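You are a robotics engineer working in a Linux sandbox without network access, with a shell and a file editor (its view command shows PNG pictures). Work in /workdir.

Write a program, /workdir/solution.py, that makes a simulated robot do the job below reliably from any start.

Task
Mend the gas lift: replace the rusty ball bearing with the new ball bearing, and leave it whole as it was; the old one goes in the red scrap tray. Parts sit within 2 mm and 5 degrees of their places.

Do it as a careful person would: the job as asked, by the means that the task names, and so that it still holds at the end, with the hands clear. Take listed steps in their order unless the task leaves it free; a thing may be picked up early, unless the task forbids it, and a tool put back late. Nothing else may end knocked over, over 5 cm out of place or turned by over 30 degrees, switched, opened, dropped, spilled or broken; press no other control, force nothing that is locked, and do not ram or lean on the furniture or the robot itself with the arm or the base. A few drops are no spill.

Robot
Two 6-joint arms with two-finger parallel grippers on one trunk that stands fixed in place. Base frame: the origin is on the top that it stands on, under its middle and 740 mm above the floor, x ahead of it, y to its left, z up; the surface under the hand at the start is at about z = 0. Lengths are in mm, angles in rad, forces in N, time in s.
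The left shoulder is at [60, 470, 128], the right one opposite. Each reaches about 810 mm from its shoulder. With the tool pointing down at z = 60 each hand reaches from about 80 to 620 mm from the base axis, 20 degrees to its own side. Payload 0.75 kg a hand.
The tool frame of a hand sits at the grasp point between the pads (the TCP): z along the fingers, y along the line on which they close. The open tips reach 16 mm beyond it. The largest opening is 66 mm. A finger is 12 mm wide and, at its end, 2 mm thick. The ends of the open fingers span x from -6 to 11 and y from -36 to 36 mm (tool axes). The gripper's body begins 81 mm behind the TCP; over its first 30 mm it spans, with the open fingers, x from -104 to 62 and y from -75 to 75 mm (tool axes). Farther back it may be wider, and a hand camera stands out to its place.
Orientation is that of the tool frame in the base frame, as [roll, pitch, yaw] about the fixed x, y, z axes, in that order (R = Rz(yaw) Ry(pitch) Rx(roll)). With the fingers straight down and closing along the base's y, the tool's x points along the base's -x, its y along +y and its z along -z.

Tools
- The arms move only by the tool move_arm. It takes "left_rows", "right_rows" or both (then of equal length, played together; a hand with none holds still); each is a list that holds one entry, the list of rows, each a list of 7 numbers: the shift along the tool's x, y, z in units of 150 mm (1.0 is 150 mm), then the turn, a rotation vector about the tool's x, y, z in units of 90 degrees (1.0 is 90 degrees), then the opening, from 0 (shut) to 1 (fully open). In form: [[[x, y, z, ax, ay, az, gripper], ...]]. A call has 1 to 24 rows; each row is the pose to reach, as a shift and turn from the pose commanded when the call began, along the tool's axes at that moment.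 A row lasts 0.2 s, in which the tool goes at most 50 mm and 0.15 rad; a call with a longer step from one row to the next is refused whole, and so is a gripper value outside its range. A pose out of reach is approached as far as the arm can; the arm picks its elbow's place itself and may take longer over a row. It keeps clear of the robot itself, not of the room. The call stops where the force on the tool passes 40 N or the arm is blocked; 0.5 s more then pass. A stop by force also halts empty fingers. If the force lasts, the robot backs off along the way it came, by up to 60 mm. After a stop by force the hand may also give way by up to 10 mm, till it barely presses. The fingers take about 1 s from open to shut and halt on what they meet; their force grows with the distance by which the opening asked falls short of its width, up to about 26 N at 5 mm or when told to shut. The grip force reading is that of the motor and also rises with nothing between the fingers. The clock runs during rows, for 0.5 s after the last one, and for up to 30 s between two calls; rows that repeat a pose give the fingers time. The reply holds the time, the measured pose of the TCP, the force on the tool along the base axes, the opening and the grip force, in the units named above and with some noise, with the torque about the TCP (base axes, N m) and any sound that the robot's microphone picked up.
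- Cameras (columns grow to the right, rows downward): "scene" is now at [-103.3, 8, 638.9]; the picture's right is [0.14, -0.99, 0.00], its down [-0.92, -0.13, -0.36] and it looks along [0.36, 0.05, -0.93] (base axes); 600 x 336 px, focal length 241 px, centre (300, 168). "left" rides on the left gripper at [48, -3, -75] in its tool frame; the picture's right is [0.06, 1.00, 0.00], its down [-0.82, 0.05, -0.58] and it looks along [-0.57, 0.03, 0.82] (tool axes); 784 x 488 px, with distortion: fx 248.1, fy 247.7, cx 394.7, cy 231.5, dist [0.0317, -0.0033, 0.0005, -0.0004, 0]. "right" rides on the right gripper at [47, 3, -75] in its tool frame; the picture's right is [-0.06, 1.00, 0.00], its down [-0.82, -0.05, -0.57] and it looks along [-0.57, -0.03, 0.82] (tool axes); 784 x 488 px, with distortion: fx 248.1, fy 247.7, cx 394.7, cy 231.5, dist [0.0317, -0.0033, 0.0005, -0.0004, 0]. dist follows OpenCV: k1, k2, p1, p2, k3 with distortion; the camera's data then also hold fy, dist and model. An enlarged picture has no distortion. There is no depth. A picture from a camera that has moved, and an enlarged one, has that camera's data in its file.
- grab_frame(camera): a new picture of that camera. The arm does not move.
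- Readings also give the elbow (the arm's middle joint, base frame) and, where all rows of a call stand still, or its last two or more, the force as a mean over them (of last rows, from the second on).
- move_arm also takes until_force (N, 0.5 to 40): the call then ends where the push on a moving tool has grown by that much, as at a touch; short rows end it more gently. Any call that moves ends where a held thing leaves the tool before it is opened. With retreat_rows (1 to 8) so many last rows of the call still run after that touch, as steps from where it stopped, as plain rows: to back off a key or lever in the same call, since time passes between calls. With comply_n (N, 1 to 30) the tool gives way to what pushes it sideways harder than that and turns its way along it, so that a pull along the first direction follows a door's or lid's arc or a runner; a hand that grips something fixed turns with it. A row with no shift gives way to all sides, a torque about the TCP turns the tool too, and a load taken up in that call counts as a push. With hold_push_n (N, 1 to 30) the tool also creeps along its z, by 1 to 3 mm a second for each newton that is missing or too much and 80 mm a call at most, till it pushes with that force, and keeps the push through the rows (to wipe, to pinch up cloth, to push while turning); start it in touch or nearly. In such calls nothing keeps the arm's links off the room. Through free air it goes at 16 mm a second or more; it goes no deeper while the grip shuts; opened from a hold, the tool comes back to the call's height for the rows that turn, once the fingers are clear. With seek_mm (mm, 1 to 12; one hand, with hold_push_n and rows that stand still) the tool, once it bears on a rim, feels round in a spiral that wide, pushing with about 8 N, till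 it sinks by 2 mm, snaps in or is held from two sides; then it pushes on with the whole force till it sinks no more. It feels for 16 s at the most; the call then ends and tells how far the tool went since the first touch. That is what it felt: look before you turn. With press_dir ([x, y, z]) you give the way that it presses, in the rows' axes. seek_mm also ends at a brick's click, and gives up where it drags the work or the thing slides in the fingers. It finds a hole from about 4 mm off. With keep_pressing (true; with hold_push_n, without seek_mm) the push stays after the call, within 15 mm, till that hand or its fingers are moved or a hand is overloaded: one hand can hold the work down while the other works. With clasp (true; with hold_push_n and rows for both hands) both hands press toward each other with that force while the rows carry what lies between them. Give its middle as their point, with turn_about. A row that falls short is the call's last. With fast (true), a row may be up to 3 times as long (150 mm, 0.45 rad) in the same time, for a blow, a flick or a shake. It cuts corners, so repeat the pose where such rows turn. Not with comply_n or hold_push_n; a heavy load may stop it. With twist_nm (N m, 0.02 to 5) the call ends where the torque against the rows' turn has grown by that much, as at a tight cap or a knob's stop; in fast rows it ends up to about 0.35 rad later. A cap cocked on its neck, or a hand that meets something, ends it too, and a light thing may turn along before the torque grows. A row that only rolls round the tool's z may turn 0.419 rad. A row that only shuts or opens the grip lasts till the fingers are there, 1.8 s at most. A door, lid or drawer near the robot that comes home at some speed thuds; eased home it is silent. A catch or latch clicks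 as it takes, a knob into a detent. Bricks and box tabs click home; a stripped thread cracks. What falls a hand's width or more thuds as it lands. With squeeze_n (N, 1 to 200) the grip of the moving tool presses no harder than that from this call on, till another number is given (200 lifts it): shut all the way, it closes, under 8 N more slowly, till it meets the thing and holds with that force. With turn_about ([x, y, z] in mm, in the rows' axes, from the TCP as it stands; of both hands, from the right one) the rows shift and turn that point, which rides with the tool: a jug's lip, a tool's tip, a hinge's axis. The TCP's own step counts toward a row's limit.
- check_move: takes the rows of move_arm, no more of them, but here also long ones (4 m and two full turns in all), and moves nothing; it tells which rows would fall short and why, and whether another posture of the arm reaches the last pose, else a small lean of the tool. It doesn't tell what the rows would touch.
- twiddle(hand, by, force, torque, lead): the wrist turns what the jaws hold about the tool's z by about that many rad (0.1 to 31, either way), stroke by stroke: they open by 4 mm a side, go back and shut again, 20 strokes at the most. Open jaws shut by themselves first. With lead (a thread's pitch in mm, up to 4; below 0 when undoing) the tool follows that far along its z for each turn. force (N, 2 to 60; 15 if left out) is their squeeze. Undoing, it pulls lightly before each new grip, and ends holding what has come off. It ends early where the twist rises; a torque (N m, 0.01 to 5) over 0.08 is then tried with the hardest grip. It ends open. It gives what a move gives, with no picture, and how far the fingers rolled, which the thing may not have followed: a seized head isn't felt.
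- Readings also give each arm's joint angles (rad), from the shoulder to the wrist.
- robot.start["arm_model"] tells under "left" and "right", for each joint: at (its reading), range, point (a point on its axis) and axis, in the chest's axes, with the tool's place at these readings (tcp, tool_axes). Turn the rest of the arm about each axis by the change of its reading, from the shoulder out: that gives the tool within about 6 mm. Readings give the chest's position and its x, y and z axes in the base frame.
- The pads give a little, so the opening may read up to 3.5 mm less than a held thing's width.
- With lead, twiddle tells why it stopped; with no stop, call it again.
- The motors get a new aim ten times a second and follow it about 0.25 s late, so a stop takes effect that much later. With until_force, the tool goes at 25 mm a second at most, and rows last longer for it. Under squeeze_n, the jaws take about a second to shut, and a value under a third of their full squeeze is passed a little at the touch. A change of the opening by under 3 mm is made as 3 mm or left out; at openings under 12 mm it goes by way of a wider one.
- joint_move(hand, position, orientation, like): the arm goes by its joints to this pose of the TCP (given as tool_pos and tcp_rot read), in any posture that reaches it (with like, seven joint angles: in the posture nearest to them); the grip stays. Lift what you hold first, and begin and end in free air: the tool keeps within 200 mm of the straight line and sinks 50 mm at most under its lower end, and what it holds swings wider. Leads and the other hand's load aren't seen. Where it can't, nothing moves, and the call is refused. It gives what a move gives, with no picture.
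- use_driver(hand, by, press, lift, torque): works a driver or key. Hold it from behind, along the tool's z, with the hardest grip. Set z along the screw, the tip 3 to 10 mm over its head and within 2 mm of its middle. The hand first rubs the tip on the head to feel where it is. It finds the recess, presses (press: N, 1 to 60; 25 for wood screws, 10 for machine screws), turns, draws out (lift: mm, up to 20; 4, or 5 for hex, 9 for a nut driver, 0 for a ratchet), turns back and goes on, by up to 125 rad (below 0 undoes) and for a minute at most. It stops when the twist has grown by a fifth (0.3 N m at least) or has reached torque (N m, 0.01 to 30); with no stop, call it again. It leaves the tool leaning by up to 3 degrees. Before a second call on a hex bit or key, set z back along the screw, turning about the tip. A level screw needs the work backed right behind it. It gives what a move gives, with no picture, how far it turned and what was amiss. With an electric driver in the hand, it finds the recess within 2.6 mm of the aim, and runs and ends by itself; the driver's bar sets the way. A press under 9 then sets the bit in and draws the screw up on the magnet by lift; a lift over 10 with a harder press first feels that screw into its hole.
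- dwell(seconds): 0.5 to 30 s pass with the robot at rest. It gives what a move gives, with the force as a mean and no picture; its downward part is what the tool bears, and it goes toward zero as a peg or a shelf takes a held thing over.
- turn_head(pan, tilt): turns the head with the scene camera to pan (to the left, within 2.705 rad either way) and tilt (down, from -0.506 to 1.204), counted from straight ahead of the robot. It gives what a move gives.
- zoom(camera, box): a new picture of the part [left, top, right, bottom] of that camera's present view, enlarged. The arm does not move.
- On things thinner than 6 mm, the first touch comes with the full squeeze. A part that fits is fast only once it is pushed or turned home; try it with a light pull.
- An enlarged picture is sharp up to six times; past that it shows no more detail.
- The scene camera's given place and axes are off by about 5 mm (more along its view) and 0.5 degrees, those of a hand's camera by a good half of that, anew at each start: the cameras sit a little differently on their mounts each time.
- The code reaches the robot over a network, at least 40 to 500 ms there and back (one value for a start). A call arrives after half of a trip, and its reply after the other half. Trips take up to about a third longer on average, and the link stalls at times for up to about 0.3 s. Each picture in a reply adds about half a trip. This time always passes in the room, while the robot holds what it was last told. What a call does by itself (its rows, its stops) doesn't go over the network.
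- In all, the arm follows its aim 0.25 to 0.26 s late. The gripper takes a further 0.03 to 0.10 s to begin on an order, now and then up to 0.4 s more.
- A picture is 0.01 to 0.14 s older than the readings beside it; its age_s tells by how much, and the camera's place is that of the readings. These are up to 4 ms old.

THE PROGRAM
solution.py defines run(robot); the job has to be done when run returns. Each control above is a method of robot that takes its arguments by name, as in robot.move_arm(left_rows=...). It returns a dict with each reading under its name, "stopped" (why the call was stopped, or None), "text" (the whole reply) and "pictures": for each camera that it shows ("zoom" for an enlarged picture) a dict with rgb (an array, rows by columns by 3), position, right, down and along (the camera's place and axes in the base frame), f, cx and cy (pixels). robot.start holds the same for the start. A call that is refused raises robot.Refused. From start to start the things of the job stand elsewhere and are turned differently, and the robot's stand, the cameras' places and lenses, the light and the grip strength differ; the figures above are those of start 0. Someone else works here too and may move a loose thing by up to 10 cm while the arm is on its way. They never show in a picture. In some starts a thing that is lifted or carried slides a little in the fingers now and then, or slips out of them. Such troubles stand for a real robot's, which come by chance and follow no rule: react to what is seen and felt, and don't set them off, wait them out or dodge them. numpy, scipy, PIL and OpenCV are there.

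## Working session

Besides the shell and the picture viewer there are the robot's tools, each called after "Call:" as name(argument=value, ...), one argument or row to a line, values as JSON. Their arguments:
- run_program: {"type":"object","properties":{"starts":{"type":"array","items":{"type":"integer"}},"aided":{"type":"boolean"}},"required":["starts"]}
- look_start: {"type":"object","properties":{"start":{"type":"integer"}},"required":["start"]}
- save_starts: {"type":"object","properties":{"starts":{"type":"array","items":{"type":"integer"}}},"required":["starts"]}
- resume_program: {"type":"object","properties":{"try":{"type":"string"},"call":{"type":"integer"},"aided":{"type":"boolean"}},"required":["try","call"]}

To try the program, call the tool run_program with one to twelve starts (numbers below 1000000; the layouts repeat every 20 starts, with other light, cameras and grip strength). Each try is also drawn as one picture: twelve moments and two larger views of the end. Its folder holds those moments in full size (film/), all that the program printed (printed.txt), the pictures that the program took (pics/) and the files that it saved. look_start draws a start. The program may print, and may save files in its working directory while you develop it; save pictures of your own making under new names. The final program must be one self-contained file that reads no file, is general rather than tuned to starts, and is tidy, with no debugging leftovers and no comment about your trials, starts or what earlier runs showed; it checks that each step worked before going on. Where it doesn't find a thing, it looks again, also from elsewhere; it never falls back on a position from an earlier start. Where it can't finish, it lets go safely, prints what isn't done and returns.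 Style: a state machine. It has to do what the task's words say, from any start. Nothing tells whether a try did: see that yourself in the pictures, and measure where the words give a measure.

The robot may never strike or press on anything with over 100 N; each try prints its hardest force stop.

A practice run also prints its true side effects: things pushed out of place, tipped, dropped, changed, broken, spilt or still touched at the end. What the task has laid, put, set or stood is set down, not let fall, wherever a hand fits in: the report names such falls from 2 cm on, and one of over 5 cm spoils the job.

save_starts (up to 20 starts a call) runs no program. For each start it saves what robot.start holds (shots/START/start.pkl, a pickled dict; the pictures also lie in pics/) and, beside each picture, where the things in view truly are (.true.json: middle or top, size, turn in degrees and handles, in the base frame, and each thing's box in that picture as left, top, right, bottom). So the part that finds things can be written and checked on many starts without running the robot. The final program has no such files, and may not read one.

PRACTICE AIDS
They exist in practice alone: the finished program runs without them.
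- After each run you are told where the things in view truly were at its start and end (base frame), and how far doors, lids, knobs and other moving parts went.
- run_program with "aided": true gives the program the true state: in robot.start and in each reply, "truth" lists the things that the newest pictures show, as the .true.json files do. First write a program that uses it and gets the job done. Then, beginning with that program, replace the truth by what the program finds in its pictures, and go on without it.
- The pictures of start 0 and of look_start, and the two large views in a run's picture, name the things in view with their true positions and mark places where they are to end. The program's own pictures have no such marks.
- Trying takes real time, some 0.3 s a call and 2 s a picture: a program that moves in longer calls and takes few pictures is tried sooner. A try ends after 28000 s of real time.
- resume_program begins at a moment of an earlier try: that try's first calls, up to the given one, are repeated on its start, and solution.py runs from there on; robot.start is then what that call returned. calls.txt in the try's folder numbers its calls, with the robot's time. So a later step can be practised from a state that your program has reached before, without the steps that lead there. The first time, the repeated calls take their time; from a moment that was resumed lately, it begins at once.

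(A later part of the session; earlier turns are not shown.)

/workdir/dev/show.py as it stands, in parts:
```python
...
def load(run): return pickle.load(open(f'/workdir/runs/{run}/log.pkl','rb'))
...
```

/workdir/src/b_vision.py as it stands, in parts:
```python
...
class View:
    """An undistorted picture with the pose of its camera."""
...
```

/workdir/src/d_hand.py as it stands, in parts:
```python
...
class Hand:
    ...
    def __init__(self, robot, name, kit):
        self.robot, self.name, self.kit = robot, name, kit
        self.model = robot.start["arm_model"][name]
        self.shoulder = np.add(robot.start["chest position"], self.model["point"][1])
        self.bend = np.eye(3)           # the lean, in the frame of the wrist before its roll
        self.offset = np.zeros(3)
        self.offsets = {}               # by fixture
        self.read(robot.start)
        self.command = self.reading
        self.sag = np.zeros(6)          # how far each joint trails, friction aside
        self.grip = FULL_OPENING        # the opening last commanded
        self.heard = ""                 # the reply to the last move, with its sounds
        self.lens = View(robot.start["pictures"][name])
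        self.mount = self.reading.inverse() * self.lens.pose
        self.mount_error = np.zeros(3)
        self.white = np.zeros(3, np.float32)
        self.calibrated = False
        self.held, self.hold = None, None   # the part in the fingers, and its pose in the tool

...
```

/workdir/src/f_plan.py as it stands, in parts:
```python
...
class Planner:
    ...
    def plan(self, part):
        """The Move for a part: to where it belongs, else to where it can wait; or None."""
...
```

```bash
cd /workdir && cat src/c_things.py
```

```text
# ---------------------------------------------------------------- the things of the job

ROD_RADIUS, ROD_TOP, ROD_BEVEL = 5.0, 158.0, 1.5
STAND_STEPS = [(28, 35), (14, 118), (ROD_RADIUS, ROD_TOP)]   # radius and top of each
PEG_STEPS = [(10, 22), (4, 28)]
PEGS = np.array([[-50, 50, 0], [50, 50, 0], [50, -50, 0], [-50, -50, 0]])
EASEL_HALF, EASEL_SLOPE, EASEL_TOP = 250.0, 1.3, 300.0
UPRIGHT = np.radians(7)   # a part that leans less than this counts as upright


@dataclass(eq=False)
class Fixture:
    """A box-shaped thing against which places are measured."""
    name: str
    half: tuple
    floor: float          # the height at which a thing lies on it
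    edge_heights: tuple   # the heights of the edges on its near and on its far side
    tone: np.ndarray
    pose: Pose = None

    def corners(self, margin=0.0):
        signs = np.array([[1, 1], [1, -1], [-1, -1], [-1, 1]])
        return np.c_[signs * np.add(self.half, margin), np.full(4, self.edge_heights[1])]

    def shape(self, eye):
        return slab(self.half, *self.edge_heights, eye, self.tone)

    def distance(self, points):
        """How far points lie outside it, seen from above; negative inside."""
        beyond = abs(self.pose.inverse()(points)[..., :2]) - self.half
        return norm(np.maximum(beyond, 0)) + np.minimum(beyond.max(-1), 0)

    def nearest_alike(self, pose):
        """Of the turns of a pose in which it looks the same, the nearest to its known one."""
        period = np.pi / 2 if self.half[0] == self.half[1] else np.pi
        known = self.pose.R if self.pose else np.eye(3)
        turns = np.round(turn_of(pose.R @ known.T)[2] / period)
        return Pose(turn(-turns * period * UP) @ pose.R, pose.p)


@dataclass
class Site:
    """Where and how a part lies, or is to lie."""
    pose: Pose
    fixture: Fixture = None   # None on the open table
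    on_rod: bool = False

    @property
    def lean(self):
        return angle_between(self.pose.axis, UP)

    def is_near(self, other):
        return (norm(self.pose.p - other.pose.p) < 7
                and angle_between(self.pose.axis, other.pose.axis) < UPRIGHT)


@dataclass(eq=False)
class Part:
    """A round part. Its frame sits in the middle of its top, with z along its axis."""
    name: str
    radius: float
    height: float
    bevel: float        # of its outer edge
    bores: tuple        # the radius of the hole in its top and of that in its underside
    seat: float         # the height of its foot on the rod
    depth: float        # how far below its top the fingertips take it
    colour: tuple       # its chroma under white light
    balls: float = 0    # how far a bearing's balls stand out of its cage
    play: float = 14    # how much wider than the part the fingers open
    site: Site = None   # None while it is held or lost
    fallen: bool = False

    @property
    def is_ring(self):
        return self.height < self.radius

    @property
    def foot(self):
        return -self.height * UP

    @property
    def middle(self):
        return self.foot / 2

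    def hull(self, margin=0.0):
        radius = self.radius + margin
        return np.vstack([hoop(radius, margin), hoop(radius, -self.height - margin)])

    def resting(self, axis, point):
        """Its pose with this axis on a floor, with its middle over a point of that floor."""
        pose = Pose(swing(UP, axis))
        shift = [*pose(self.middle)[:2], pose(self.hull())[:, 2].min()]
        return pose.shifted(point - shift)

    def axes(self):
        """The directions that its axis may have when it has come to rest."""
        if self.is_ring:
            return [UP] + [axis for lean in np.radians([15, 30, 45])
                           for axis in hoop(np.sin(lean), np.cos(lean), 10)]
        return [UP, -UP] + [axis for lean in np.radians([72, 90, 108])
                            for axis in hoop(np.sin(lean), np.cos(lean), 24)]

    def body(self):
        """The radius of its side, and the heights between which that lies."""
        return self.radius, self.balls + self.bevel / 2 - self.height, -self.balls - self.bevel

    def shape(self, eye, rod=0.0):
        """Its edges as they show from the eye, with a rod standing so far out of it."""
        _, low, high = self.body()
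        edges = [circle(self.radius, high), circle(self.radius, low)]
        if self.bevel:
            edges.append(circle(self.radius - self.bevel, 0))
        if not self.is_ring:
            edges.append(flanks(self.radius, low, high, eye, int(self.height / 5) + 8))
        edges = [unhidden(np.vstack(edges), eye, [self.body()])]
        mouth = 0.6 if self.bevel else 0
        if self.bores[0] and eye[2] > 0:
            edges.append(circle(self.bores[0], -self.balls - mouth, count=24))
            edges.append(circle(self.bores[0] + mouth, -self.balls, count=24))
        if eye[2] < -self.height:
            edges.append(circle(self.bores[1], -self.height))
        edges = np.vstack(edges)
        return unhidden(edges, eye, [(ROD_RADIUS, low, rod)]) if rod > 0 else edges

    def is_like(self, log):
        """Whether these colours could be the part's."""
        return norm(chroma(log) - self.colour) < 0.14 + 0.35 * norm(self.colour)

    def skin(self):
        """Points that show its colour, clear of a bearing's balls."""
        if self.is_ring:
            radii = self.bores[0] + 0.7, self.radius - self.bevel - 0.7
            return np.vstack([hoop(radius, -self.balls) for radius in radii])
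        return np.vstack([hoop(0.8 * self.radius, share * self.foot[2]) for share in (0, 0.5, 1)])

    def recognise(self, view, poses, shifts, spread, rod=0.0):
        """Try it in these poses at these shifts; returns the pose found and its score.

        The first pose is the likely one, and may be adjusted by the spread only.
        """
        def shape(eye):
            return self.shape(eye, rod)

        step = np.sort(norm(shifts - shifts[0]))[1]
        guesses = []
        for pose in poses:
            scores = match(view, shape, pose, shifts, 0.6 * step)
            scores -= 0.04 * norm(shifts) / norm(shifts).max()
            guesses.append((scores.max(), pose.shifted(shifts[scores.argmax()])))
        results = [(fit([view], shape, guesses[0][1], spread, [2 * step, 0.6, 0.3])[0], 0)]
        for _, pose in sorted(guesses[1:], key=lambda guess: -guess[0])[:4]:
            reaches = [3 * step, 2 * step, step, 0.6, 0.3]
            results.append((fit([view], shape, pose, [0.2] * 3 + [4] * 3, reaches)[0], 0.05))
        return max(((pose, self.score(view, pose, shape) - doubt) for pose, doubt in results),
                   key=lambda result: result[1])

    def score(self, view, pose, shape):
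        log, hidden = view.sample(view.project(pose(self.skin()))[None])
        if hidden.all() or not self.is_like(np.median(log[~hidden], 0)):
            return 0.0
        return match(view, shape, pose, np.zeros((1, 3)), 0.3)[0]

    def spots(self, view, middle, half):
        """Places on the table, the likeliest first, where the picture may show it."""
        step = self.radius / 8
        level = 6 + min(self.height, self.radius)
        log, hidden, grid = view.plan(middle + level * UP, half, step)
        dark = log[..., 1] < np.percentile(log[..., 1], 75) - 0.7
        like = self.is_like(log) & ~hidden
        if norm(self.colour) < 0.1:
            like &= dark != self.is_ring
        inner, outer = (cv2.GaussianBlur(like.astype(np.float32), (0, 0), size) for size in (4, 12))
        scores = inner - outer
        if self.is_ring and (inner > 0.2).any():
            scores[inner > 0.2] += match(view, self.shape, Pose(p=middle + level * UP),
                                         grid[inner > 0.2] - middle - level * UP, 0.6 * step)
        peaks = (scores > 0.2) & (scores == cv2.dilate(scores, np.ones((21, 21))))
        return grid[peaks][np.argsort(-scores[peaks])] * [1, 1, 0]


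class Kit:
    """The fixtures and the parts, with what is known of their places."""

    def __init__(self):
        self.stand = Fixture("stand", (70, 70), 14, (0, 13.7), GREEN)
        self.board = Fixture("board", (90, 90), 12, (12, 12), WOOD)
        self.tray = Fixture("scrap tray", (75, 60), 4, (0, 35), RED)
        self.fixtures = [self.stand, self.board, self.tray]
        self.easel = None   # the middle of the front edge of the leaflet's easel
        self.cap = Part("retaining cap", 11.05, 18, 1.5, (0, 5), 147, 13, (0.8, -0.55))
        self.brass = Part("brass washer", 17, 5, 0.3, (5.45, 5.45), 141, 5, (0.24, -0.7), play=8)
        self.column = Part("column", 23.85, 105.5, 1.8, (5.6, 18), 35.3, 24, (0, 0.03))
        self.bright = Part("bright washer", 13.5, 5, 0.3, (5.45, 5.45), 132, 6.5, (0, 0.03))
        self.rusty = Part("rusty bearing", 12.5, 9, 0, (6, 6), 123, 9, (0.4, -0.22), 1.25)
        self.new = Part("new bearing", 12.5, 9, 0, (6, 6), 123, 9, (-0.4, 0.35), 1.25)
        self.dark = Part("dark washer", 11.5, 5, 0.3, (5.45, 5.45), 118, 5, (-0.1, 0.05))
        self.wanted = [self.dark, self.new, self.bright, self.column, self.brass, self.cap]
        self.parts = [self.dark, self.rusty, *self.wanted[1:]]

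    # ---- what is to be done

    def stack(self):
        """The parts on the rod, from below."""
        return [part for part in self.parts if part.site and part.site.on_rod]

    def is_scrapped(self):
        site = self.rusty.site
        return site is not None and self.tray.distance(site.pose.p) < 0

    def goal(self, part):
        """The site where the part belongs by now; None if it has to wait."""
        if part is self.rusty:
            return Site(part.resting(UP, self.tray.pose(self.tray.floor * UP)), self.tray)
        below = [other for other in self.stack() if other is not part]
        return self.rod_site(part) if below == self.wanted[:self.wanted.index(part)] else None

    def next_part(self):
        """The part to move next; None when the job is done."""
        stack = self.stack()
        fallen = [part for part in self.parts if part.fallen and part not in stack[:-1]]
        if fallen:
            return fallen[0]
        if stack != self.wanted[:len(stack)]:
            return stack[-1]
        if not self.is_scrapped():
            return self.rusty
        return self.wanted[len(stack)] if stack != self.wanted else None

    # ---- sites and obstacles

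    def rod_site(self, part, foot=None):
        top = (foot or part.seat) + part.height
        return Site(self.stand.pose.shifted(top * UP), self.stand, on_rod=True)

    def loose_site(self, part, pose):
        """The site of a part that was seen in this pose away from the rod."""
        middle, hull = pose(part.middle), pose(part.hull())
        floors = self.ground(np.vstack([hull, middle]), 2, part)
        floor = floors[abs(floors - hull[:, 2].min()).argmin()]
        level = abs(pose.axis[2]) > np.cos(UPRIGHT)
        axis = np.sign(pose.axis[2]) * UP if level else pose.axis
        fixture = min(self.fixtures, key=lambda fixture: fixture.distance(middle))
        return Site(part.resting(axis, np.r_[middle[:2], floor]),
                    fixture if fixture.distance(middle) < 30 else None)

    def ground(self, points, margin=0.0, but=None):
        """The height of the tallest thing within a margin of each point, but for one part."""
        posts = [(self.stand.pose.p, *step) for step in STAND_STEPS]
        posts += [(peg, *step) for peg in self.board.pose(PEGS) for step in PEG_STEPS]
        for part in self.parts:
            if part.site and part is not but:
                top = part.site.pose(part.hull())[:, 2].max()
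                spine = part.site.pose(np.linspace(0, part.foot, 5 if part.site.lean else 1))
                posts += [(place, part.radius, top) for place in spine]
        heights = [top * (norm((points - place)[..., :2]) < radius + margin)
                   for place, radius, top in posts]
        heights += [fixture.floor * (fixture.distance(points) < margin)
                    for fixture in self.fixtures]
        wall = abs(self.tray.distance(points) + 1.5) < margin + 1.5
        x, y, _ = np.moveaxis(self.easel.inverse()(points), -1, 0)
        ramp = np.clip(EASEL_SLOPE * (x + margin), 0, EASEL_TOP) * (abs(y) < EASEL_HALF + margin)
        return np.max([*heights, wall * self.tray.edge_heights[1], ramp], 0)

    def stand_shape(self, eye):
        """The stand with the rims of the parts on it and what shows of the rod."""
        stack = self.stack()
        cylinders = [(part.radius, part.seat, part.seat + part.height + part.body()[2])
                     for part in stack]
        edges = [self.stand.shape(eye)]
        edges += [circle(radius, top, slack=0.5) for radius, _, top in cylinders[-3:]]
        if self.cap not in stack:
            face = stack[-1].seat + stack[-1].height
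            edges.append(circle(ROD_RADIUS, ROD_TOP - ROD_BEVEL, count=24))
            edges.append(circle(ROD_RADIUS - ROD_BEVEL, ROD_TOP, count=16))
            edges.append(flanks(ROD_RADIUS, face, ROD_TOP - ROD_BEVEL, eye, 8))
        cylinders += [(ROD_RADIUS, 96, ROD_TOP - ROD_BEVEL), (14, 0, 96)]
        return unhidden(np.vstack(edges), eye, cylinders)
```

```bash
cd /workdir && cat src/b_vision.py dev/debug.py dev/ed.py dev/lib.py dev/sum.py dev/lg.sh dev/show.py; ls; ls shots | head -30
```

```text
# ---------------------------------------------------------------- pictures and outlines

# A tone weighs the logarithms of red, green and blue; it is higher inside an outline.
GREEN = np.array([-1.0, 1.2, -0.2])
WOOD = np.array([1.0, 0.0, -1.0])
RED = np.array([1.0, -1.0, 0.0])
DARK = -np.ones(3) / 3
ANY = np.zeros(3)


class View:
    """An undistorted picture with the pose of its camera."""

    def __init__(self, picture, pose=None, white=0.0):
        self.log = np.log(picture["rgb"].astype(np.float32) + 10) - white
        self.focal = picture["f"]
        self.centre = np.array([picture["cx"], picture["cy"]]) - 0.5
        self.pose = pose or camera_pose(picture)
        self.size = np.array(self.log.shape[1::-1])
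        self.hidden = np.zeros(self.log.shape[:2], np.float32)
        self.edge_images = {}

    def project(self, points):
        local = (np.asarray(points, float) - self.pose.p) @ self.pose.R
        return local[..., :2] / np.maximum(local[..., 2:], 1) * self.focal + self.centre

    def hide(self, points, margin=4):
        """Mark what lies behind the hull of these points as not visible."""
        hull = cv2.convexHull(np.clip(self.project(points), -2e4, 2e4).astype(np.int32))
        cv2.fillConvexPoly(self.hidden, hull, 1)
        cv2.polylines(self.hidden, [hull], True, 1, 2 * margin)

    def sample(self, pixels, image=None):
        """Log colours at these pixels, and whether each is hidden or off the picture."""
        x, y = pixels[..., 0].astype(np.float32), pixels[..., 1].astype(np.float32)
        image = self.log if image is None else image
        return (cv2.remap(image, x, y, cv2.INTER_LINEAR, borderMode=cv2.BORDER_REPLICATE),
                cv2.remap(self.hidden, x, y, cv2.INTER_LINEAR, borderValue=1) > 0)

    def scale(self, point):
        """Pixels per mm at a point."""
        return self.focal / norm(point - self.pose.p)

    def plan(self, middle, half, step):
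        """The picture laid flat round a point: colours, what is hidden, and the places."""
        grid = middle + lattice((*half, 0), step).reshape(2 * round(half[1] / step) + 1, -1, 3)
        smooth = cv2.GaussianBlur(self.log, (0, 0), max(0.4 * step * self.scale(middle), 0.3))
        return *self.sample(self.project(grid), smooth), grid

    def edges(self, sigma):
        """At each pixel, the doubled direction of the edge there; short where there is none."""
        if sigma not in self.edge_images:
            smooth = cv2.GaussianBlur(self.log, (0, 0), sigma) * sigma / 3.2
            dx, dy = cv2.Sobel(smooth, cv2.CV_32F, 1, 0), cv2.Sobel(smooth, cv2.CV_32F, 0, 1)
            doubled = np.dstack([(dx ** 2 - dy ** 2).mean(2), 2 * (dx * dy).mean(2)])
            strength = (dx ** 2 + dy ** 2).mean(2, keepdims=True)
            self.edge_images[sigma] = doubled / (strength + 0.06 ** 2)
        return self.edge_images[sigma]

    def box_round(self, points, least):
        """A zoom box that holds these points and is at least so many pixels high."""
        pixels = np.clip(self.project(points), 0, self.size)
        low, high = pixels.min(0), pixels.max(0)
        half = self.size / 2 * min(max(*((high - low) / self.size), least / self.size[1]), 1)
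        middle = np.clip((low + high) / 2, half, self.size - half)
        return [int(round(value)) for value in (*(middle - half), *(middle + half))]


def camera_pose(picture):
    axes = np.array([picture["right"], picture["down"], picture["along"]]).T
    return Pose(Rotation.from_matrix(axes).as_matrix(), picture["position"])


# An outline is an array with a row for each of its points: the place, the tangent, the
# direction to the inside, the tone and the slack (by how many mm the point may be off).

def outline(points, tangents, inwards, tone, slack):
    columns = [np.broadcast_to(c, points.shape) for c in (points, tangents, inwards, tone)]
    return np.c_[(*columns, np.full(len(points), slack))]


def segment(a, b, inward, tone, count, slack=0.0):
    a, b = np.array(a, float), np.array(b, float)
    points = a + (b - a) * np.linspace(0.06, 0.94, count)[:, None]
    return outline(points, unit(b - a), inward, tone, slack)


def circle(radius, z, slack=0.0, count=48):
    outwards = hoop(1, 0, count)
    return outline(hoop(radius, z, count), np.cross(UP, outwards), -outwards, ANY, slack)


def flanks(radius, low, high, eye, count, slack=0.0):
    """The two sides of an upright cylinder as they show from the eye."""
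    spread = np.arccos(radius / max(norm(eye[:2]), 1.15 * radius))
    sides = []
    for angle in bearing(eye) + np.array([-spread, spread]):
        outward = np.array([np.cos(angle), np.sin(angle), 0])
        sides.append(segment(radius * outward + low * UP, radius * outward + high * UP,
                             -outward, ANY, count, slack))
    return np.vstack(sides)


def slab(half, low, high, eye, tone):
    """A flat box: the lower edge of the sides that face the eye, the upper of the others."""
    sides = []
    for outward in hoop(1, 0, 4):
        along = np.cross(UP, outward)
        out, length = abs(outward[:2]) @ half, abs(along[:2]) @ half
        middle = out * outward + UP * (low if eye @ outward > out else high)
        sides.append(segment(middle - length * along, middle + length * along,
                             -outward, tone, 30))
    return np.vstack(sides)


def unhidden(edges, eye, cylinders):
    """Drop the points that upright cylinders (radius, low, high) hide from the eye."""
    points, keep = edges[:, :3], np.ones(len(edges), bool)
    rays = eye - points
    nearest = -(points[:, :2] * rays[:, :2]).sum(1) / (rays[:, :2] ** 2).sum(1)
    for radius, low, high in cylinders:
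        crossings = (np.array([[low], [high]]) - points[:, 2]) / rays[:, 2]
        enter, leave = np.clip(np.sort(crossings, 0), 0, 1)
        passing = points[:, :2] + np.clip(nearest, enter, leave)[:, None] * rays[:, :2]
        margin = np.where(points[:, 2] > low - 0.01, -0.05, 0.8)
        keep &= (leave - enter < 1e-3) | (norm(passing) > radius + margin)
    return edges[keep]


def measure(view, edges, pose, reach):
    """Look for the picture's edge within reach (mm) across each point of an outline."""
    points = pose(edges[:, :3])
    pixels = view.project(points)
    tangent = unit(view.project(points + 0.1 * edges[:, 3:6] @ pose.R.T) - pixels)
    inward = view.project(points + 0.1 * edges[:, 6:9] @ pose.R.T) - pixels
    normal = tangent[:, ::-1] * [1, -1]
    normal *= np.where((inward * normal).sum(1) < 0, -1, 1)[:, None]
    local = (points - view.pose.p) @ view.pose.R
    scale = view.focal / np.maximum(local[:, 2], 1)
    span = np.maximum(reach * scale, 2.5)

    ticks, tick = np.linspace(-1.5, 1.5, 49, retstep=True)
    lines = pixels[:, None] + (span[:, None] * ticks)[..., None] * normal[:, None]
    samples = [view.sample(lines + side * tangent[:, None]) for side in (-1.5, 0, 1.5)]
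    blur = max(1.5, 1 / (np.median(span) * tick))
    slope = gaussian_filter1d(np.mean([colours for colours, _ in samples], 0), blur,
                              axis=1, order=1, mode="nearest") * 2.5 * blur
    hidden = gaussian_filter1d(samples[1][1].astype(float), blur, axis=1) > 0.02
    tone = edges[:, None, 9:12]
    step = np.where(tone.any(2), (slope * tone).sum(2), 0.6 * norm(slope))
    peak = (step >= np.roll(step, 1, 1)) & (step > np.roll(step, -1, 1))
    score = np.where(peak & ~hidden & (abs(ticks) <= 1), step * (1 - ticks ** 2 / 2), 0)
    rows, best = np.arange(len(points)), np.clip(score.argmax(1), 1, 47)
    before, at, after = (step[rows, best + k] for k in (-1, 0, 1))
    between = np.clip((before - after) / np.minimum(2 * (before + after) - 4 * at, -1e-9),
                      -0.5, 0.5)

    gradient = np.c_[normal, -(normal * local[:, :2]).sum(1) / np.maximum(local[:, 2], 1)]
    gradient = gradient * scale[:, None] @ view.pose.R.T
    visible = ~hidden[:, 24] & (local[:, 2] > 5)
    return {"shift": (ticks[best] + between * tick) * span, "span": span, "visible": visible,
            "trust": np.where(visible & (score[rows, best] > 0.06),
                              np.minimum(score[rows, best] / 0.15, 1), 0),
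            "noise": np.hypot(0.7, edges[:, 12] * scale),
            "jacobian": np.c_[np.cross(points - pose.p, gradient), gradient]}


def fit(views, shape, pose, spread, reaches):
    """Move a pose till shape(eye) lies on the edges in the views.

    spread tells how far the pose may turn about and shift along each axis. Returns the
    pose and the share of the outline's visible points that found their edge.
    """
    prior, moved = np.diag(1 / np.square(spread)), np.zeros(6)
    for reach in reaches:
        found = [measure(view, shape(pose.inverse()(view.pose.p)), pose, reach)
                 for view in views]
        m = {key: np.concatenate([one[key] for one in found]) for key in found[0]}
        jacobian, change = m["jacobian"], np.zeros(6)
        for strictness in (0.6, 0.4, 0.25, 0.15, 0.1, 0.1):
            tolerance = np.maximum(strictness * m["span"], 1.5 * m["noise"])
            miss = (m["shift"] - jacobian @ change) / tolerance
            weighted = jacobian.T * (m["trust"] / (2 * m["noise"] * (1 + miss ** 2)) ** 2)
            change = np.linalg.solve(weighted @ jacobian + prior,
                                     weighted @ m["shift"] - prior @ moved)
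        moved += change
        pose = Pose(turn(change[:3]) @ pose.R, pose.p + change[3:])
    met = (m["trust"] > 0) & (abs(m["shift"] - jacobian @ change) < 2.5 * m["noise"])
    return pose, met.sum() / max(m["visible"].sum(), 30)


def best_fit(views, shape, poses, spread, reaches):
    return max((fit(views, shape, pose, spread, reaches) for pose in poses),
               key=lambda result: result[1])


def chroma(log):
    """Red and blue against green, which shade does not change."""
    return np.stack([log[..., 0] - log[..., 1], log[..., 2] - log[..., 1]], -1)


def match(view, shape, pose, shifts, blur):
    """How well (up to 1) a shape lies on the picture's edges at each shift of its pose."""
    edges = shape(pose.inverse()(view.pose.p))
    points = pose(edges[:, :3])
    tangent = unit(view.project(points + 0.1 * edges[:, 3:6] @ pose.R.T) - view.project(points))
    across = np.c_[tangent[:, 1] ** 2 - tangent[:, 0] ** 2, -2 * tangent.prod(1)]
    image = view.edges(max(round(2 * blur * view.scale(pose.p)) / 2, 0.7))
    scores = []
    for some in np.array_split(shifts, len(shifts) // 2000 + 1):
        found, hidden = view.sample(view.project(points + some[:, None]), image)
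        count = np.maximum((~hidden).sum(1), len(points) / 2)
        scores.append(((found * across).sum(2) * ~hidden).sum(1) / count)
    return np.concatenate(scores)



# ================= development logging =================
import pickle as _pk, time as _tm, traceback as _tb
np.set_printoptions(precision=2,suppress=True,linewidth=200)
_L=[]; _V=[]; _ctx={'job':None,'truth':None,'quiet':0}
def _pp(P): return (P.R,P.p) if P is not None else None
_vinit=View.__init__
def _vi(self,picture,pose=None,white=0.0):
    _vinit(self,picture,pose,white); self.n=len(_V)
    j=_ctx['job']; h=j.hand if j else None
    _V.append(dict(jpg=cv2.imencode('.png',picture['rgb'])[1],f=picture['f'],cx=picture['cx'],cy=picture['cy'],pose=_pp(self.pose),truth=_ctx['truth'],
        tool=_pp(h.pose) if h else None,opening=h.opening if h else None,held=h.held.name if h and h.held else None,hold=_pp(h.hold) if h else None,
        white=np.array(white),hand=h.name if h else None,cam=_ctx.get('cam'),state=_ctx.get('state'),part=j.part.name if j and j.part else None,
        fixtures=[_pp(f.pose) for f in j.kit.fixtures]+[_pp(j.kit.easel)] if j else None,
        sites={p.name:(_pp(p.site.pose),p.site.on_rod) for p in j.kit.parts if p.site} if j else None))
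View.__init__=_vi
def _log(views,shape,pose,out,share,name,reach,**k):
    ov=[]
    for v in views:
        E=shape(out.inverse()(v.pose.p)); m=measure(v,E,out,reach); ov.append((v.n,v.project(out(E[:,:3])),m['visible'],m['trust'],m['shift'],_pp(v.pose)))
    _L.append(dict(name=name,ov=ov,pose0=_pp(pose),pose=_pp(out),share=share,state=_ctx.get('state'),**k))
    print('   fit#%d'%(len(_L)-1),name,[v.n for v in views],'share %.2f'%share,'moved',out.p-pose.p,np.degrees(turn_of(swing(pose.axis,out.axis)) if k else turn_of(out.R@pose.R.T)),'at',out.p,*(['lean %.0f'%np.degrees(angle_between(out.axis,UP)),'n',k['n'],'col',chroma(k['colour'])] if k else []))
def _name(shape): return getattr(getattr(shape,'__self__',None),'name',shape.__name__)
def _quiet(f,*a):
    _ctx['quiet']+=1
    try: return f(*a)
    finally: _ctx['quiet']-=1
_fit,_best,_rec=fit,best_fit,Part.recognise
def fit(views,shape,pose,spread,reaches):
    out,share=_fit(views,shape,pose,spread,reaches)
    if not _ctx['quiet']: _log(views,shape,pose,out,share,_name(shape),reaches[-1])
    return out,share
def best_fit(views,shape,poses,spread,reaches):
    out,share=_quiet(_best,views,shape,poses,spread,reaches)
    _log(views,shape,poses[len(poses)//2],out,share,_name(shape)+'*',reaches[-1]); return out,share
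def _r(self,view,poses,shifts,spread,rod=0.0):
    out,score=_quiet(_rec,self,view,poses,shifts,spread,rod)
    c,h=view.sample(view.project(out(self.skin()))[None]); c=np.median(c[~h],0) if (~h).any() else np.zeros(3)
    _log([view],lambda e:self.shape(e,rod),poses[0],out,score,'P:'+self.name.split()[0],0.5,n=len(poses),colour=c); return out,score
Part.recognise=_r
_plan=Planner.plan
def _p(self,part):
    t=_tm.process_time(); r=_plan(self,part)
    if r:
        h,T,s=r.hand,r.tool,r.target
        print('   PLAN',h.name,'tilt %.0f'%np.degrees(tilt_of(T)),'heading %.0f'%np.degrees(wrapped(bearing(np.cross(T.R[:,1],UP))-bearing(T.p-h.shoulder))),'from',part.site.pose.p,'lean %.0f'%np.degrees(part.site.lean),'to',s.pose.p,'lean %.0f'%np.degrees(s.lean),s.fixture and s.fixture.name,'cpu %.1f'%(_tm.process_time()-t))
    return r
Planner.plan=_p
_gap=Job.gap
def _g(self,site):
    g=_gap(self,site); print('   gap %.1f'%g,(self.hand.pose(self.in_tool(self.part.middle))-site.pose(self.part.middle))[:2]); return g
Job.gap=_g
_steer=Hand.steer
def _s(self,goal,point=np.zeros(3),**k):
    _steer(self,goal,point,**k); print('   miss',goal(point)-self.pose(point),k.get('tries',8))
Hand.steer=_s
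class _Robot:
    def __init__(s,r): s.r=r; s.start=r.start; s.Refused=r.Refused; s.n=0
    def __getattr__(s,k):
        def call(**kw):
            _ctx['cam']=kw.get('camera'); s.n+=1
            rep=getattr(s.r,k)(**kw)
            if 'truth' in rep and rep['pictures']: _ctx['truth']=rep['truth']
            if k=='check_move' and 'short' in rep['text']: print('  %d mv check'%s.n,rep['text'][:110])
            if k=='move_arm':
                n='left' if 'left_rows' in kw else 'right'; rows=kw[n+'_rows'][0]; snd=[l for l in rep['text'].split('\n') if 'sound' in l.lower() or 'heard' in l.lower()]
                print('  %d mv'%s.n,n[0],len(rows),np.array(rows[-1][:3])*150,{a:b for a,b in kw.items() if 'rows' not in a} or '','->',rep[n+'_tool_pos'],'F',rep[n+'_force'],'o',rep[n+'_opening'],(rep['stopped'] or '')[17:70],*snd)
            return rep
        return call
def _wrap(name):
    f=getattr(Job,name)
    def g(self):
        _ctx['job']=self; _ctx['state']=name
        print('==',name,self.part.name.split()[0] if self.part else '-', 'call',self.robot.n)
        out=f(self)
        if _ctx['truth'] and self.part and name in('inspect','search'):
            for t in _ctx['truth']:
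                if self.part.name.split()[0] in t['name']: print('   TRUTH',t['name'],t['centre'],t['tilt'],t['foot_top_z'])
        return out
    setattr(Job,name,g)
try: _scenario()
except NameError: pass
for _st in State:
    if hasattr(Job,_st.name.lower()): _wrap(_st.name.lower())
_run=run
def run(robot):
    t=_tm.time()
    import sys,io
    out=sys.stdout; log=open('log.txt','w')
    class Tee:
        def write(s,x): log.write(x); log.flush(); buf.append(x)
        def flush(s): pass
    buf=[]; sys.stdout=Tee()
    try: _run(_Robot(robot))
    except Exception: print(_tb.format_exc())
    finally:
        sys.stdout=out
        _pk.dump((_L,_V),open('log.pkl','wb'))
        print('\n'.join([l[:200] for l in ''.join(buf).split('\n') if l and not l.startswith(('  ','=='))][-6:]),'real %.0f s'%(_tm.time()-t))
def sub(f,a,b):
    f='/workdir/'+f; s=open(f).read(); assert s.count(a)==1,(f,a,s.count(a)); open(f,'w').write(s.replace(a,b))
def cut(f,a,b,new):
    f='/workdir/'+f; s=open(f).read(); assert s.count(a)==1,(f,a,s.count(a)); i=s.index(a); j=s.index(b,i+1); open(f,'w').write(s[:i]+new+s[j:])
A,B,C,D,H,P,J=['src/'+n+'.py' for n in('a_geometry','b_vision','c_things','d_hand','e_head','f_plan','g_job')]
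import sys,glob,pickle,numpy as np,cv2
sys.path.insert(0,'/workdir/dev')
exec(''.join(open(f).read() for f in sorted(glob.glob('/workdir/src/*.py'))))
from show import load,img,sheet
np.set_printoptions(precision=2,suppress=True,linewidth=200)
def PP(t): return Pose(*t)
def mkview(V,n,pose=None):
    v=V[n]; return View(dict(rgb=img(V,n),f=v['f'],cx=v['cx'],cy=v['cy']),PP(pose or v['pose']))
import sys,re,glob,numpy as np
def vec(t): return [np.array(x.split(),float) for x in re.findall(r'\[([-\d\. e+]+)\]',t)]
for d in sorted(glob.glob(f'/workdir/runs/{sys.argv[1]}*'),key=lambda d:int(d.split('start')[1])):
    out=[];st='';gap=None
    for l in open(d+'/log.txt'):
        l=re.sub(' +',' ',l.rstrip()) if l.startswith('  ') else '!'+l.rstrip()
        if l.startswith('!=='):
            if gap and abs(float(gap.split()[1]))>3.2: out.append(f"{st}{gap}")
            gap=None; w=l.split(); st=f"{w[1]}/{w[2][:6]}@{w[-1]}"; continue
        if l.startswith(' fit#'):
            sh=float(re.search(r'share (\S+)',l)[1]); v=vec(l.split('moved')[1]); s=f"{st} {l[4:].split(' at ')[0].replace('share ','')}"
            if ' P:' in l:
                hold=st.startswith(('lift','set_down'))
                if st.startswith('search'): continue
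                if sh<.55 or (hold and (np.linalg.norm(v[0])>2 or np.linalg.norm(v[1])>4)) or (st.startswith('grasp') and np.linalg.norm(v[0])>3): out.append(s+(' col '+l.split(' col ')[1] if sh<=0 else ''))
            elif 'survey' not in st and (sh<.65 or np.linalg.norm(v[0])>(3 if 'stand_shape' in l else 35)): out.append(s)
        elif l.startswith(' miss'):
            if np.linalg.norm(vec(l)[0][:2])>2 and l.split()[-1] not in'12': out.append(f"{st}{l}")
        elif l.startswith(' gap'): gap=l
        elif l.startswith(' PLAN'):
            w=l.split()
            if abs(float(w[3]))>33 or abs(float(w[5]))>20 or len(re.findall('lean 0',l))<2: out.append(f"{st}{l}")
        elif l.startswith(' TRUTH') and st.startswith('search'): out.append(f"{st}{l}")
        elif 'heard' in l and not re.search('heard: (pop|click|snap)$',l): out.append(f"{st} {l.split()[0]} {l[l.index('heard'):]}")
        elif l.startswith('!') and len(l)>1 and 'Traceback' not in l and 'Done' not in l: out.append(f"{st} {l[1:].replace('<run_path>.','')[:150]}")
    n=int(sys.argv[2]) if len(sys.argv)>2 else 14
    print('##',d.split('/')[-1],st,len(out)); print(''.join('  '+o+'\n' for o in out[:n]),end='')
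#!/bin/bash
# lg.sh RUN [from-pattern] : log without moves
grep -v '^  [0-9]* mv\|^  File\|^    [a-z_~^]\|^     ' /workdir/runs/$1/log.txt | sed 's/  */ /g' | cut -c1-${W:-150}
import sys,pickle,cv2,numpy as np
from PIL import Image
def load(run): return pickle.load(open(f'/workdir/runs/{run}/log.pkl','rb'))
def img(V,n): return cv2.imdecode(V[n]['jpg'],1)
def overlay(L,V,k):
    out=[]
    for n,uv,vis,tr,sh,_ in L[k]['ov']:
        im=img(V,n).copy()
        for p,v,t,s in zip(uv,vis,tr,sh):
            if v: cv2.circle(im,tuple(np.round(p).astype(int)),1,(255,0,0) if t==0 else (0,255,255) if abs(s)<2 else (255,0,255),-1)
        cv2.putText(im,f"f{k} v{n} {L[k]['state']} {L[k]['name']} {L[k]['share']:.2f}",(4,20),0,.7,(255,255,0),2); out.append(im)
    return out
def sheet(ims,cols=3,w=1800):
    ims=[cv2.resize(i,(784,488)) for i in ims]
    while len(ims)%cols: ims.append(ims[0]*0)
    W=np.vstack([np.hstack(ims[k:k+cols]) for k in range(0,len(ims),cols)])
    w=min(w,W.shape[1])
    Image.fromarray(W).resize((w,int(w*W.shape[0]/W.shape[1])),Image.LANCZOS).save('/workdir/m.png')
if __name__=='__main__':
    ims=[]
    for a in sys.argv[2:]:
        if '_start' in a: L,V=load(a)
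        elif a[0]=='v':
            im=img(V,int(a[1:])).copy(); cv2.putText(im,a,(4,20),0,.7,(255,255,0),2); ims.append(im)
        else: ims+=overlay(L,V,int(a))
    sheet(ims,int(sys.argv[1]))
build.sh
dev
m.png
m1.png
m2.png
m3.png
pics
runs
shots
solution.py
src
start0
0
1
10
11
12
13
14
15
16
17
18
19
2
3
4
5
6
7
8
9
```

```bash
cd /workdir && ls shots/0 shots/0/pics && python3 -c "
from PIL import Image
import glob
ims=[Image.open(glob.glob(f'shots/{k}/pics/*scene.png')[0]).convert('RGB').resize((450,252)) for k in range(20)]
W=Image.new('RGB',(1800,1260))
for k,i in enumerate(ims): W.paste(i,((k%4)*450,(k//4)*252))
W.save('m.png')"
```

```text
shots/0:
pics
start.pkl

shots/0/pics:
000_left.json
000_left.png
000_left.true.json
000_right.json
000_right.png
000_right.true.json
000_scene.json
000_scene.png
000_scene.true.json
```

View /workdir/m.png

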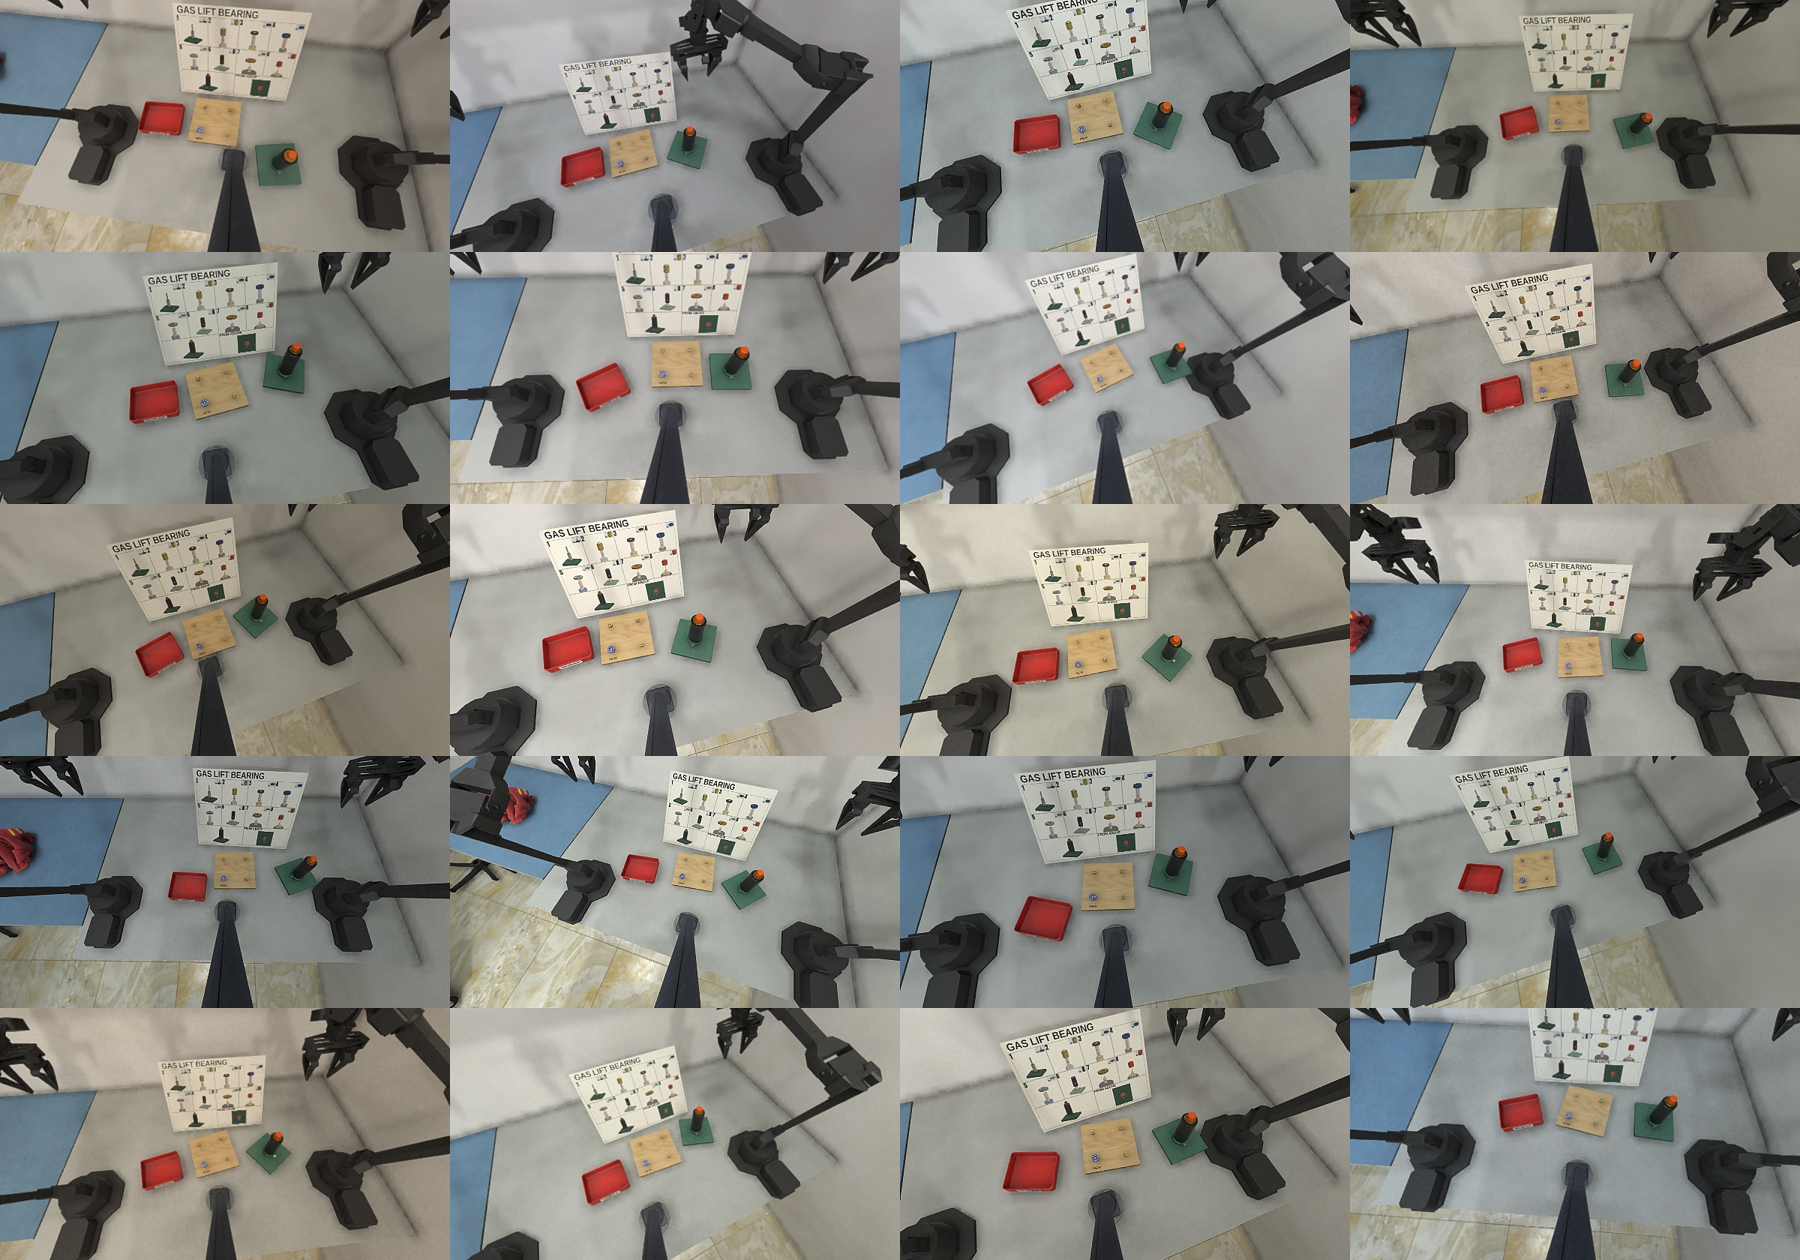

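```bash
cd /workdir && cat > dev/t.py <<'E'
from lib import *
from PIL import Image
ims=[]
for k in range(20):
    s=pickle.load(open(f'/workdir/shots/{k}/start.pkl','rb'))
    v=View(s['pictures']['scene'])
    log,h,g=v.plan(np.array([200.,-500,0]),(500,350),2.5)
    im=np.clip((np.exp(log)-10),0,255); im=np.clip((im-np.median(im))*2.5+128,0,255).astype(np.uint8); im[h]=0
    im=np.ascontiguousarray(im.transpose(1,0,2)[::-1,::-1])
    for y in(-500,-600,-700):
        c=int((-150-y)/2.5); cv2.line(im,(c,0),(c,12),(255,255,0),1);cv2.line(im,(c,390),(c,400),(255,255,0),1); cv2.line(im,(c,195),(c,205),(255,255,0),1)
    cv2.putText(im,str(k),(4,20),0,.7,(255,255,0),2)
    ims.append(im)
ims.append(ims[0]*0)
W=np.vstack([np.hstack(ims[i:i+7]) for i in (0,7,14)])
Image.fromarray(W).save('/workdir/m.png')
s=pickle.load(open(f'/workdir/shots/0/start.pkl','rb'))
for k,v in s['arm_model']['right'].items(): print(k,np.array(v).tolist())
E
cd dev && python3 t.py
```

```text
at [0.15254, -0.24155, 0.0, 1.53624, -0.00209, 1.86454, 0.14957]
range [[-3.05433, 3.05433], [-1.81514, 1.22173], [0.0, 0.0], [0.03491, 3.10669], [-3.05433, 3.05433], [-1.8326, 2.19911], [-3.05433, 3.05433]]
point [[60.0, -470.0, -48.0], [60.0, -470.0, 0.0], [60.0, -470.0, 0.0], [46.2, -472.1, 305.6], [236.4, -442.9, 360.1], [331.5, -428.3, 387.3], [329.7, -428.8, 282.6]]
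axis [[0.0, 0.0, 1.0], [-0.1519, 0.9884, 0.0], [0.0, 0.0, 0.0], [-0.1519, 0.9884, 0.0], [0.951, 0.1462, 0.2726], [-0.1514, 0.9885, -0.0021], [-0.0171, -0.0047, -0.9998]]
slides [False, False, False, False, False, False, False]
tcp [328.2, -429.2, 187.6]
tool_axes [[-0.9999, -0.0015, 0.0163], [-0.0015, 1.0, -0.0047], [-0.0163, -0.0047, -0.9999]]
```

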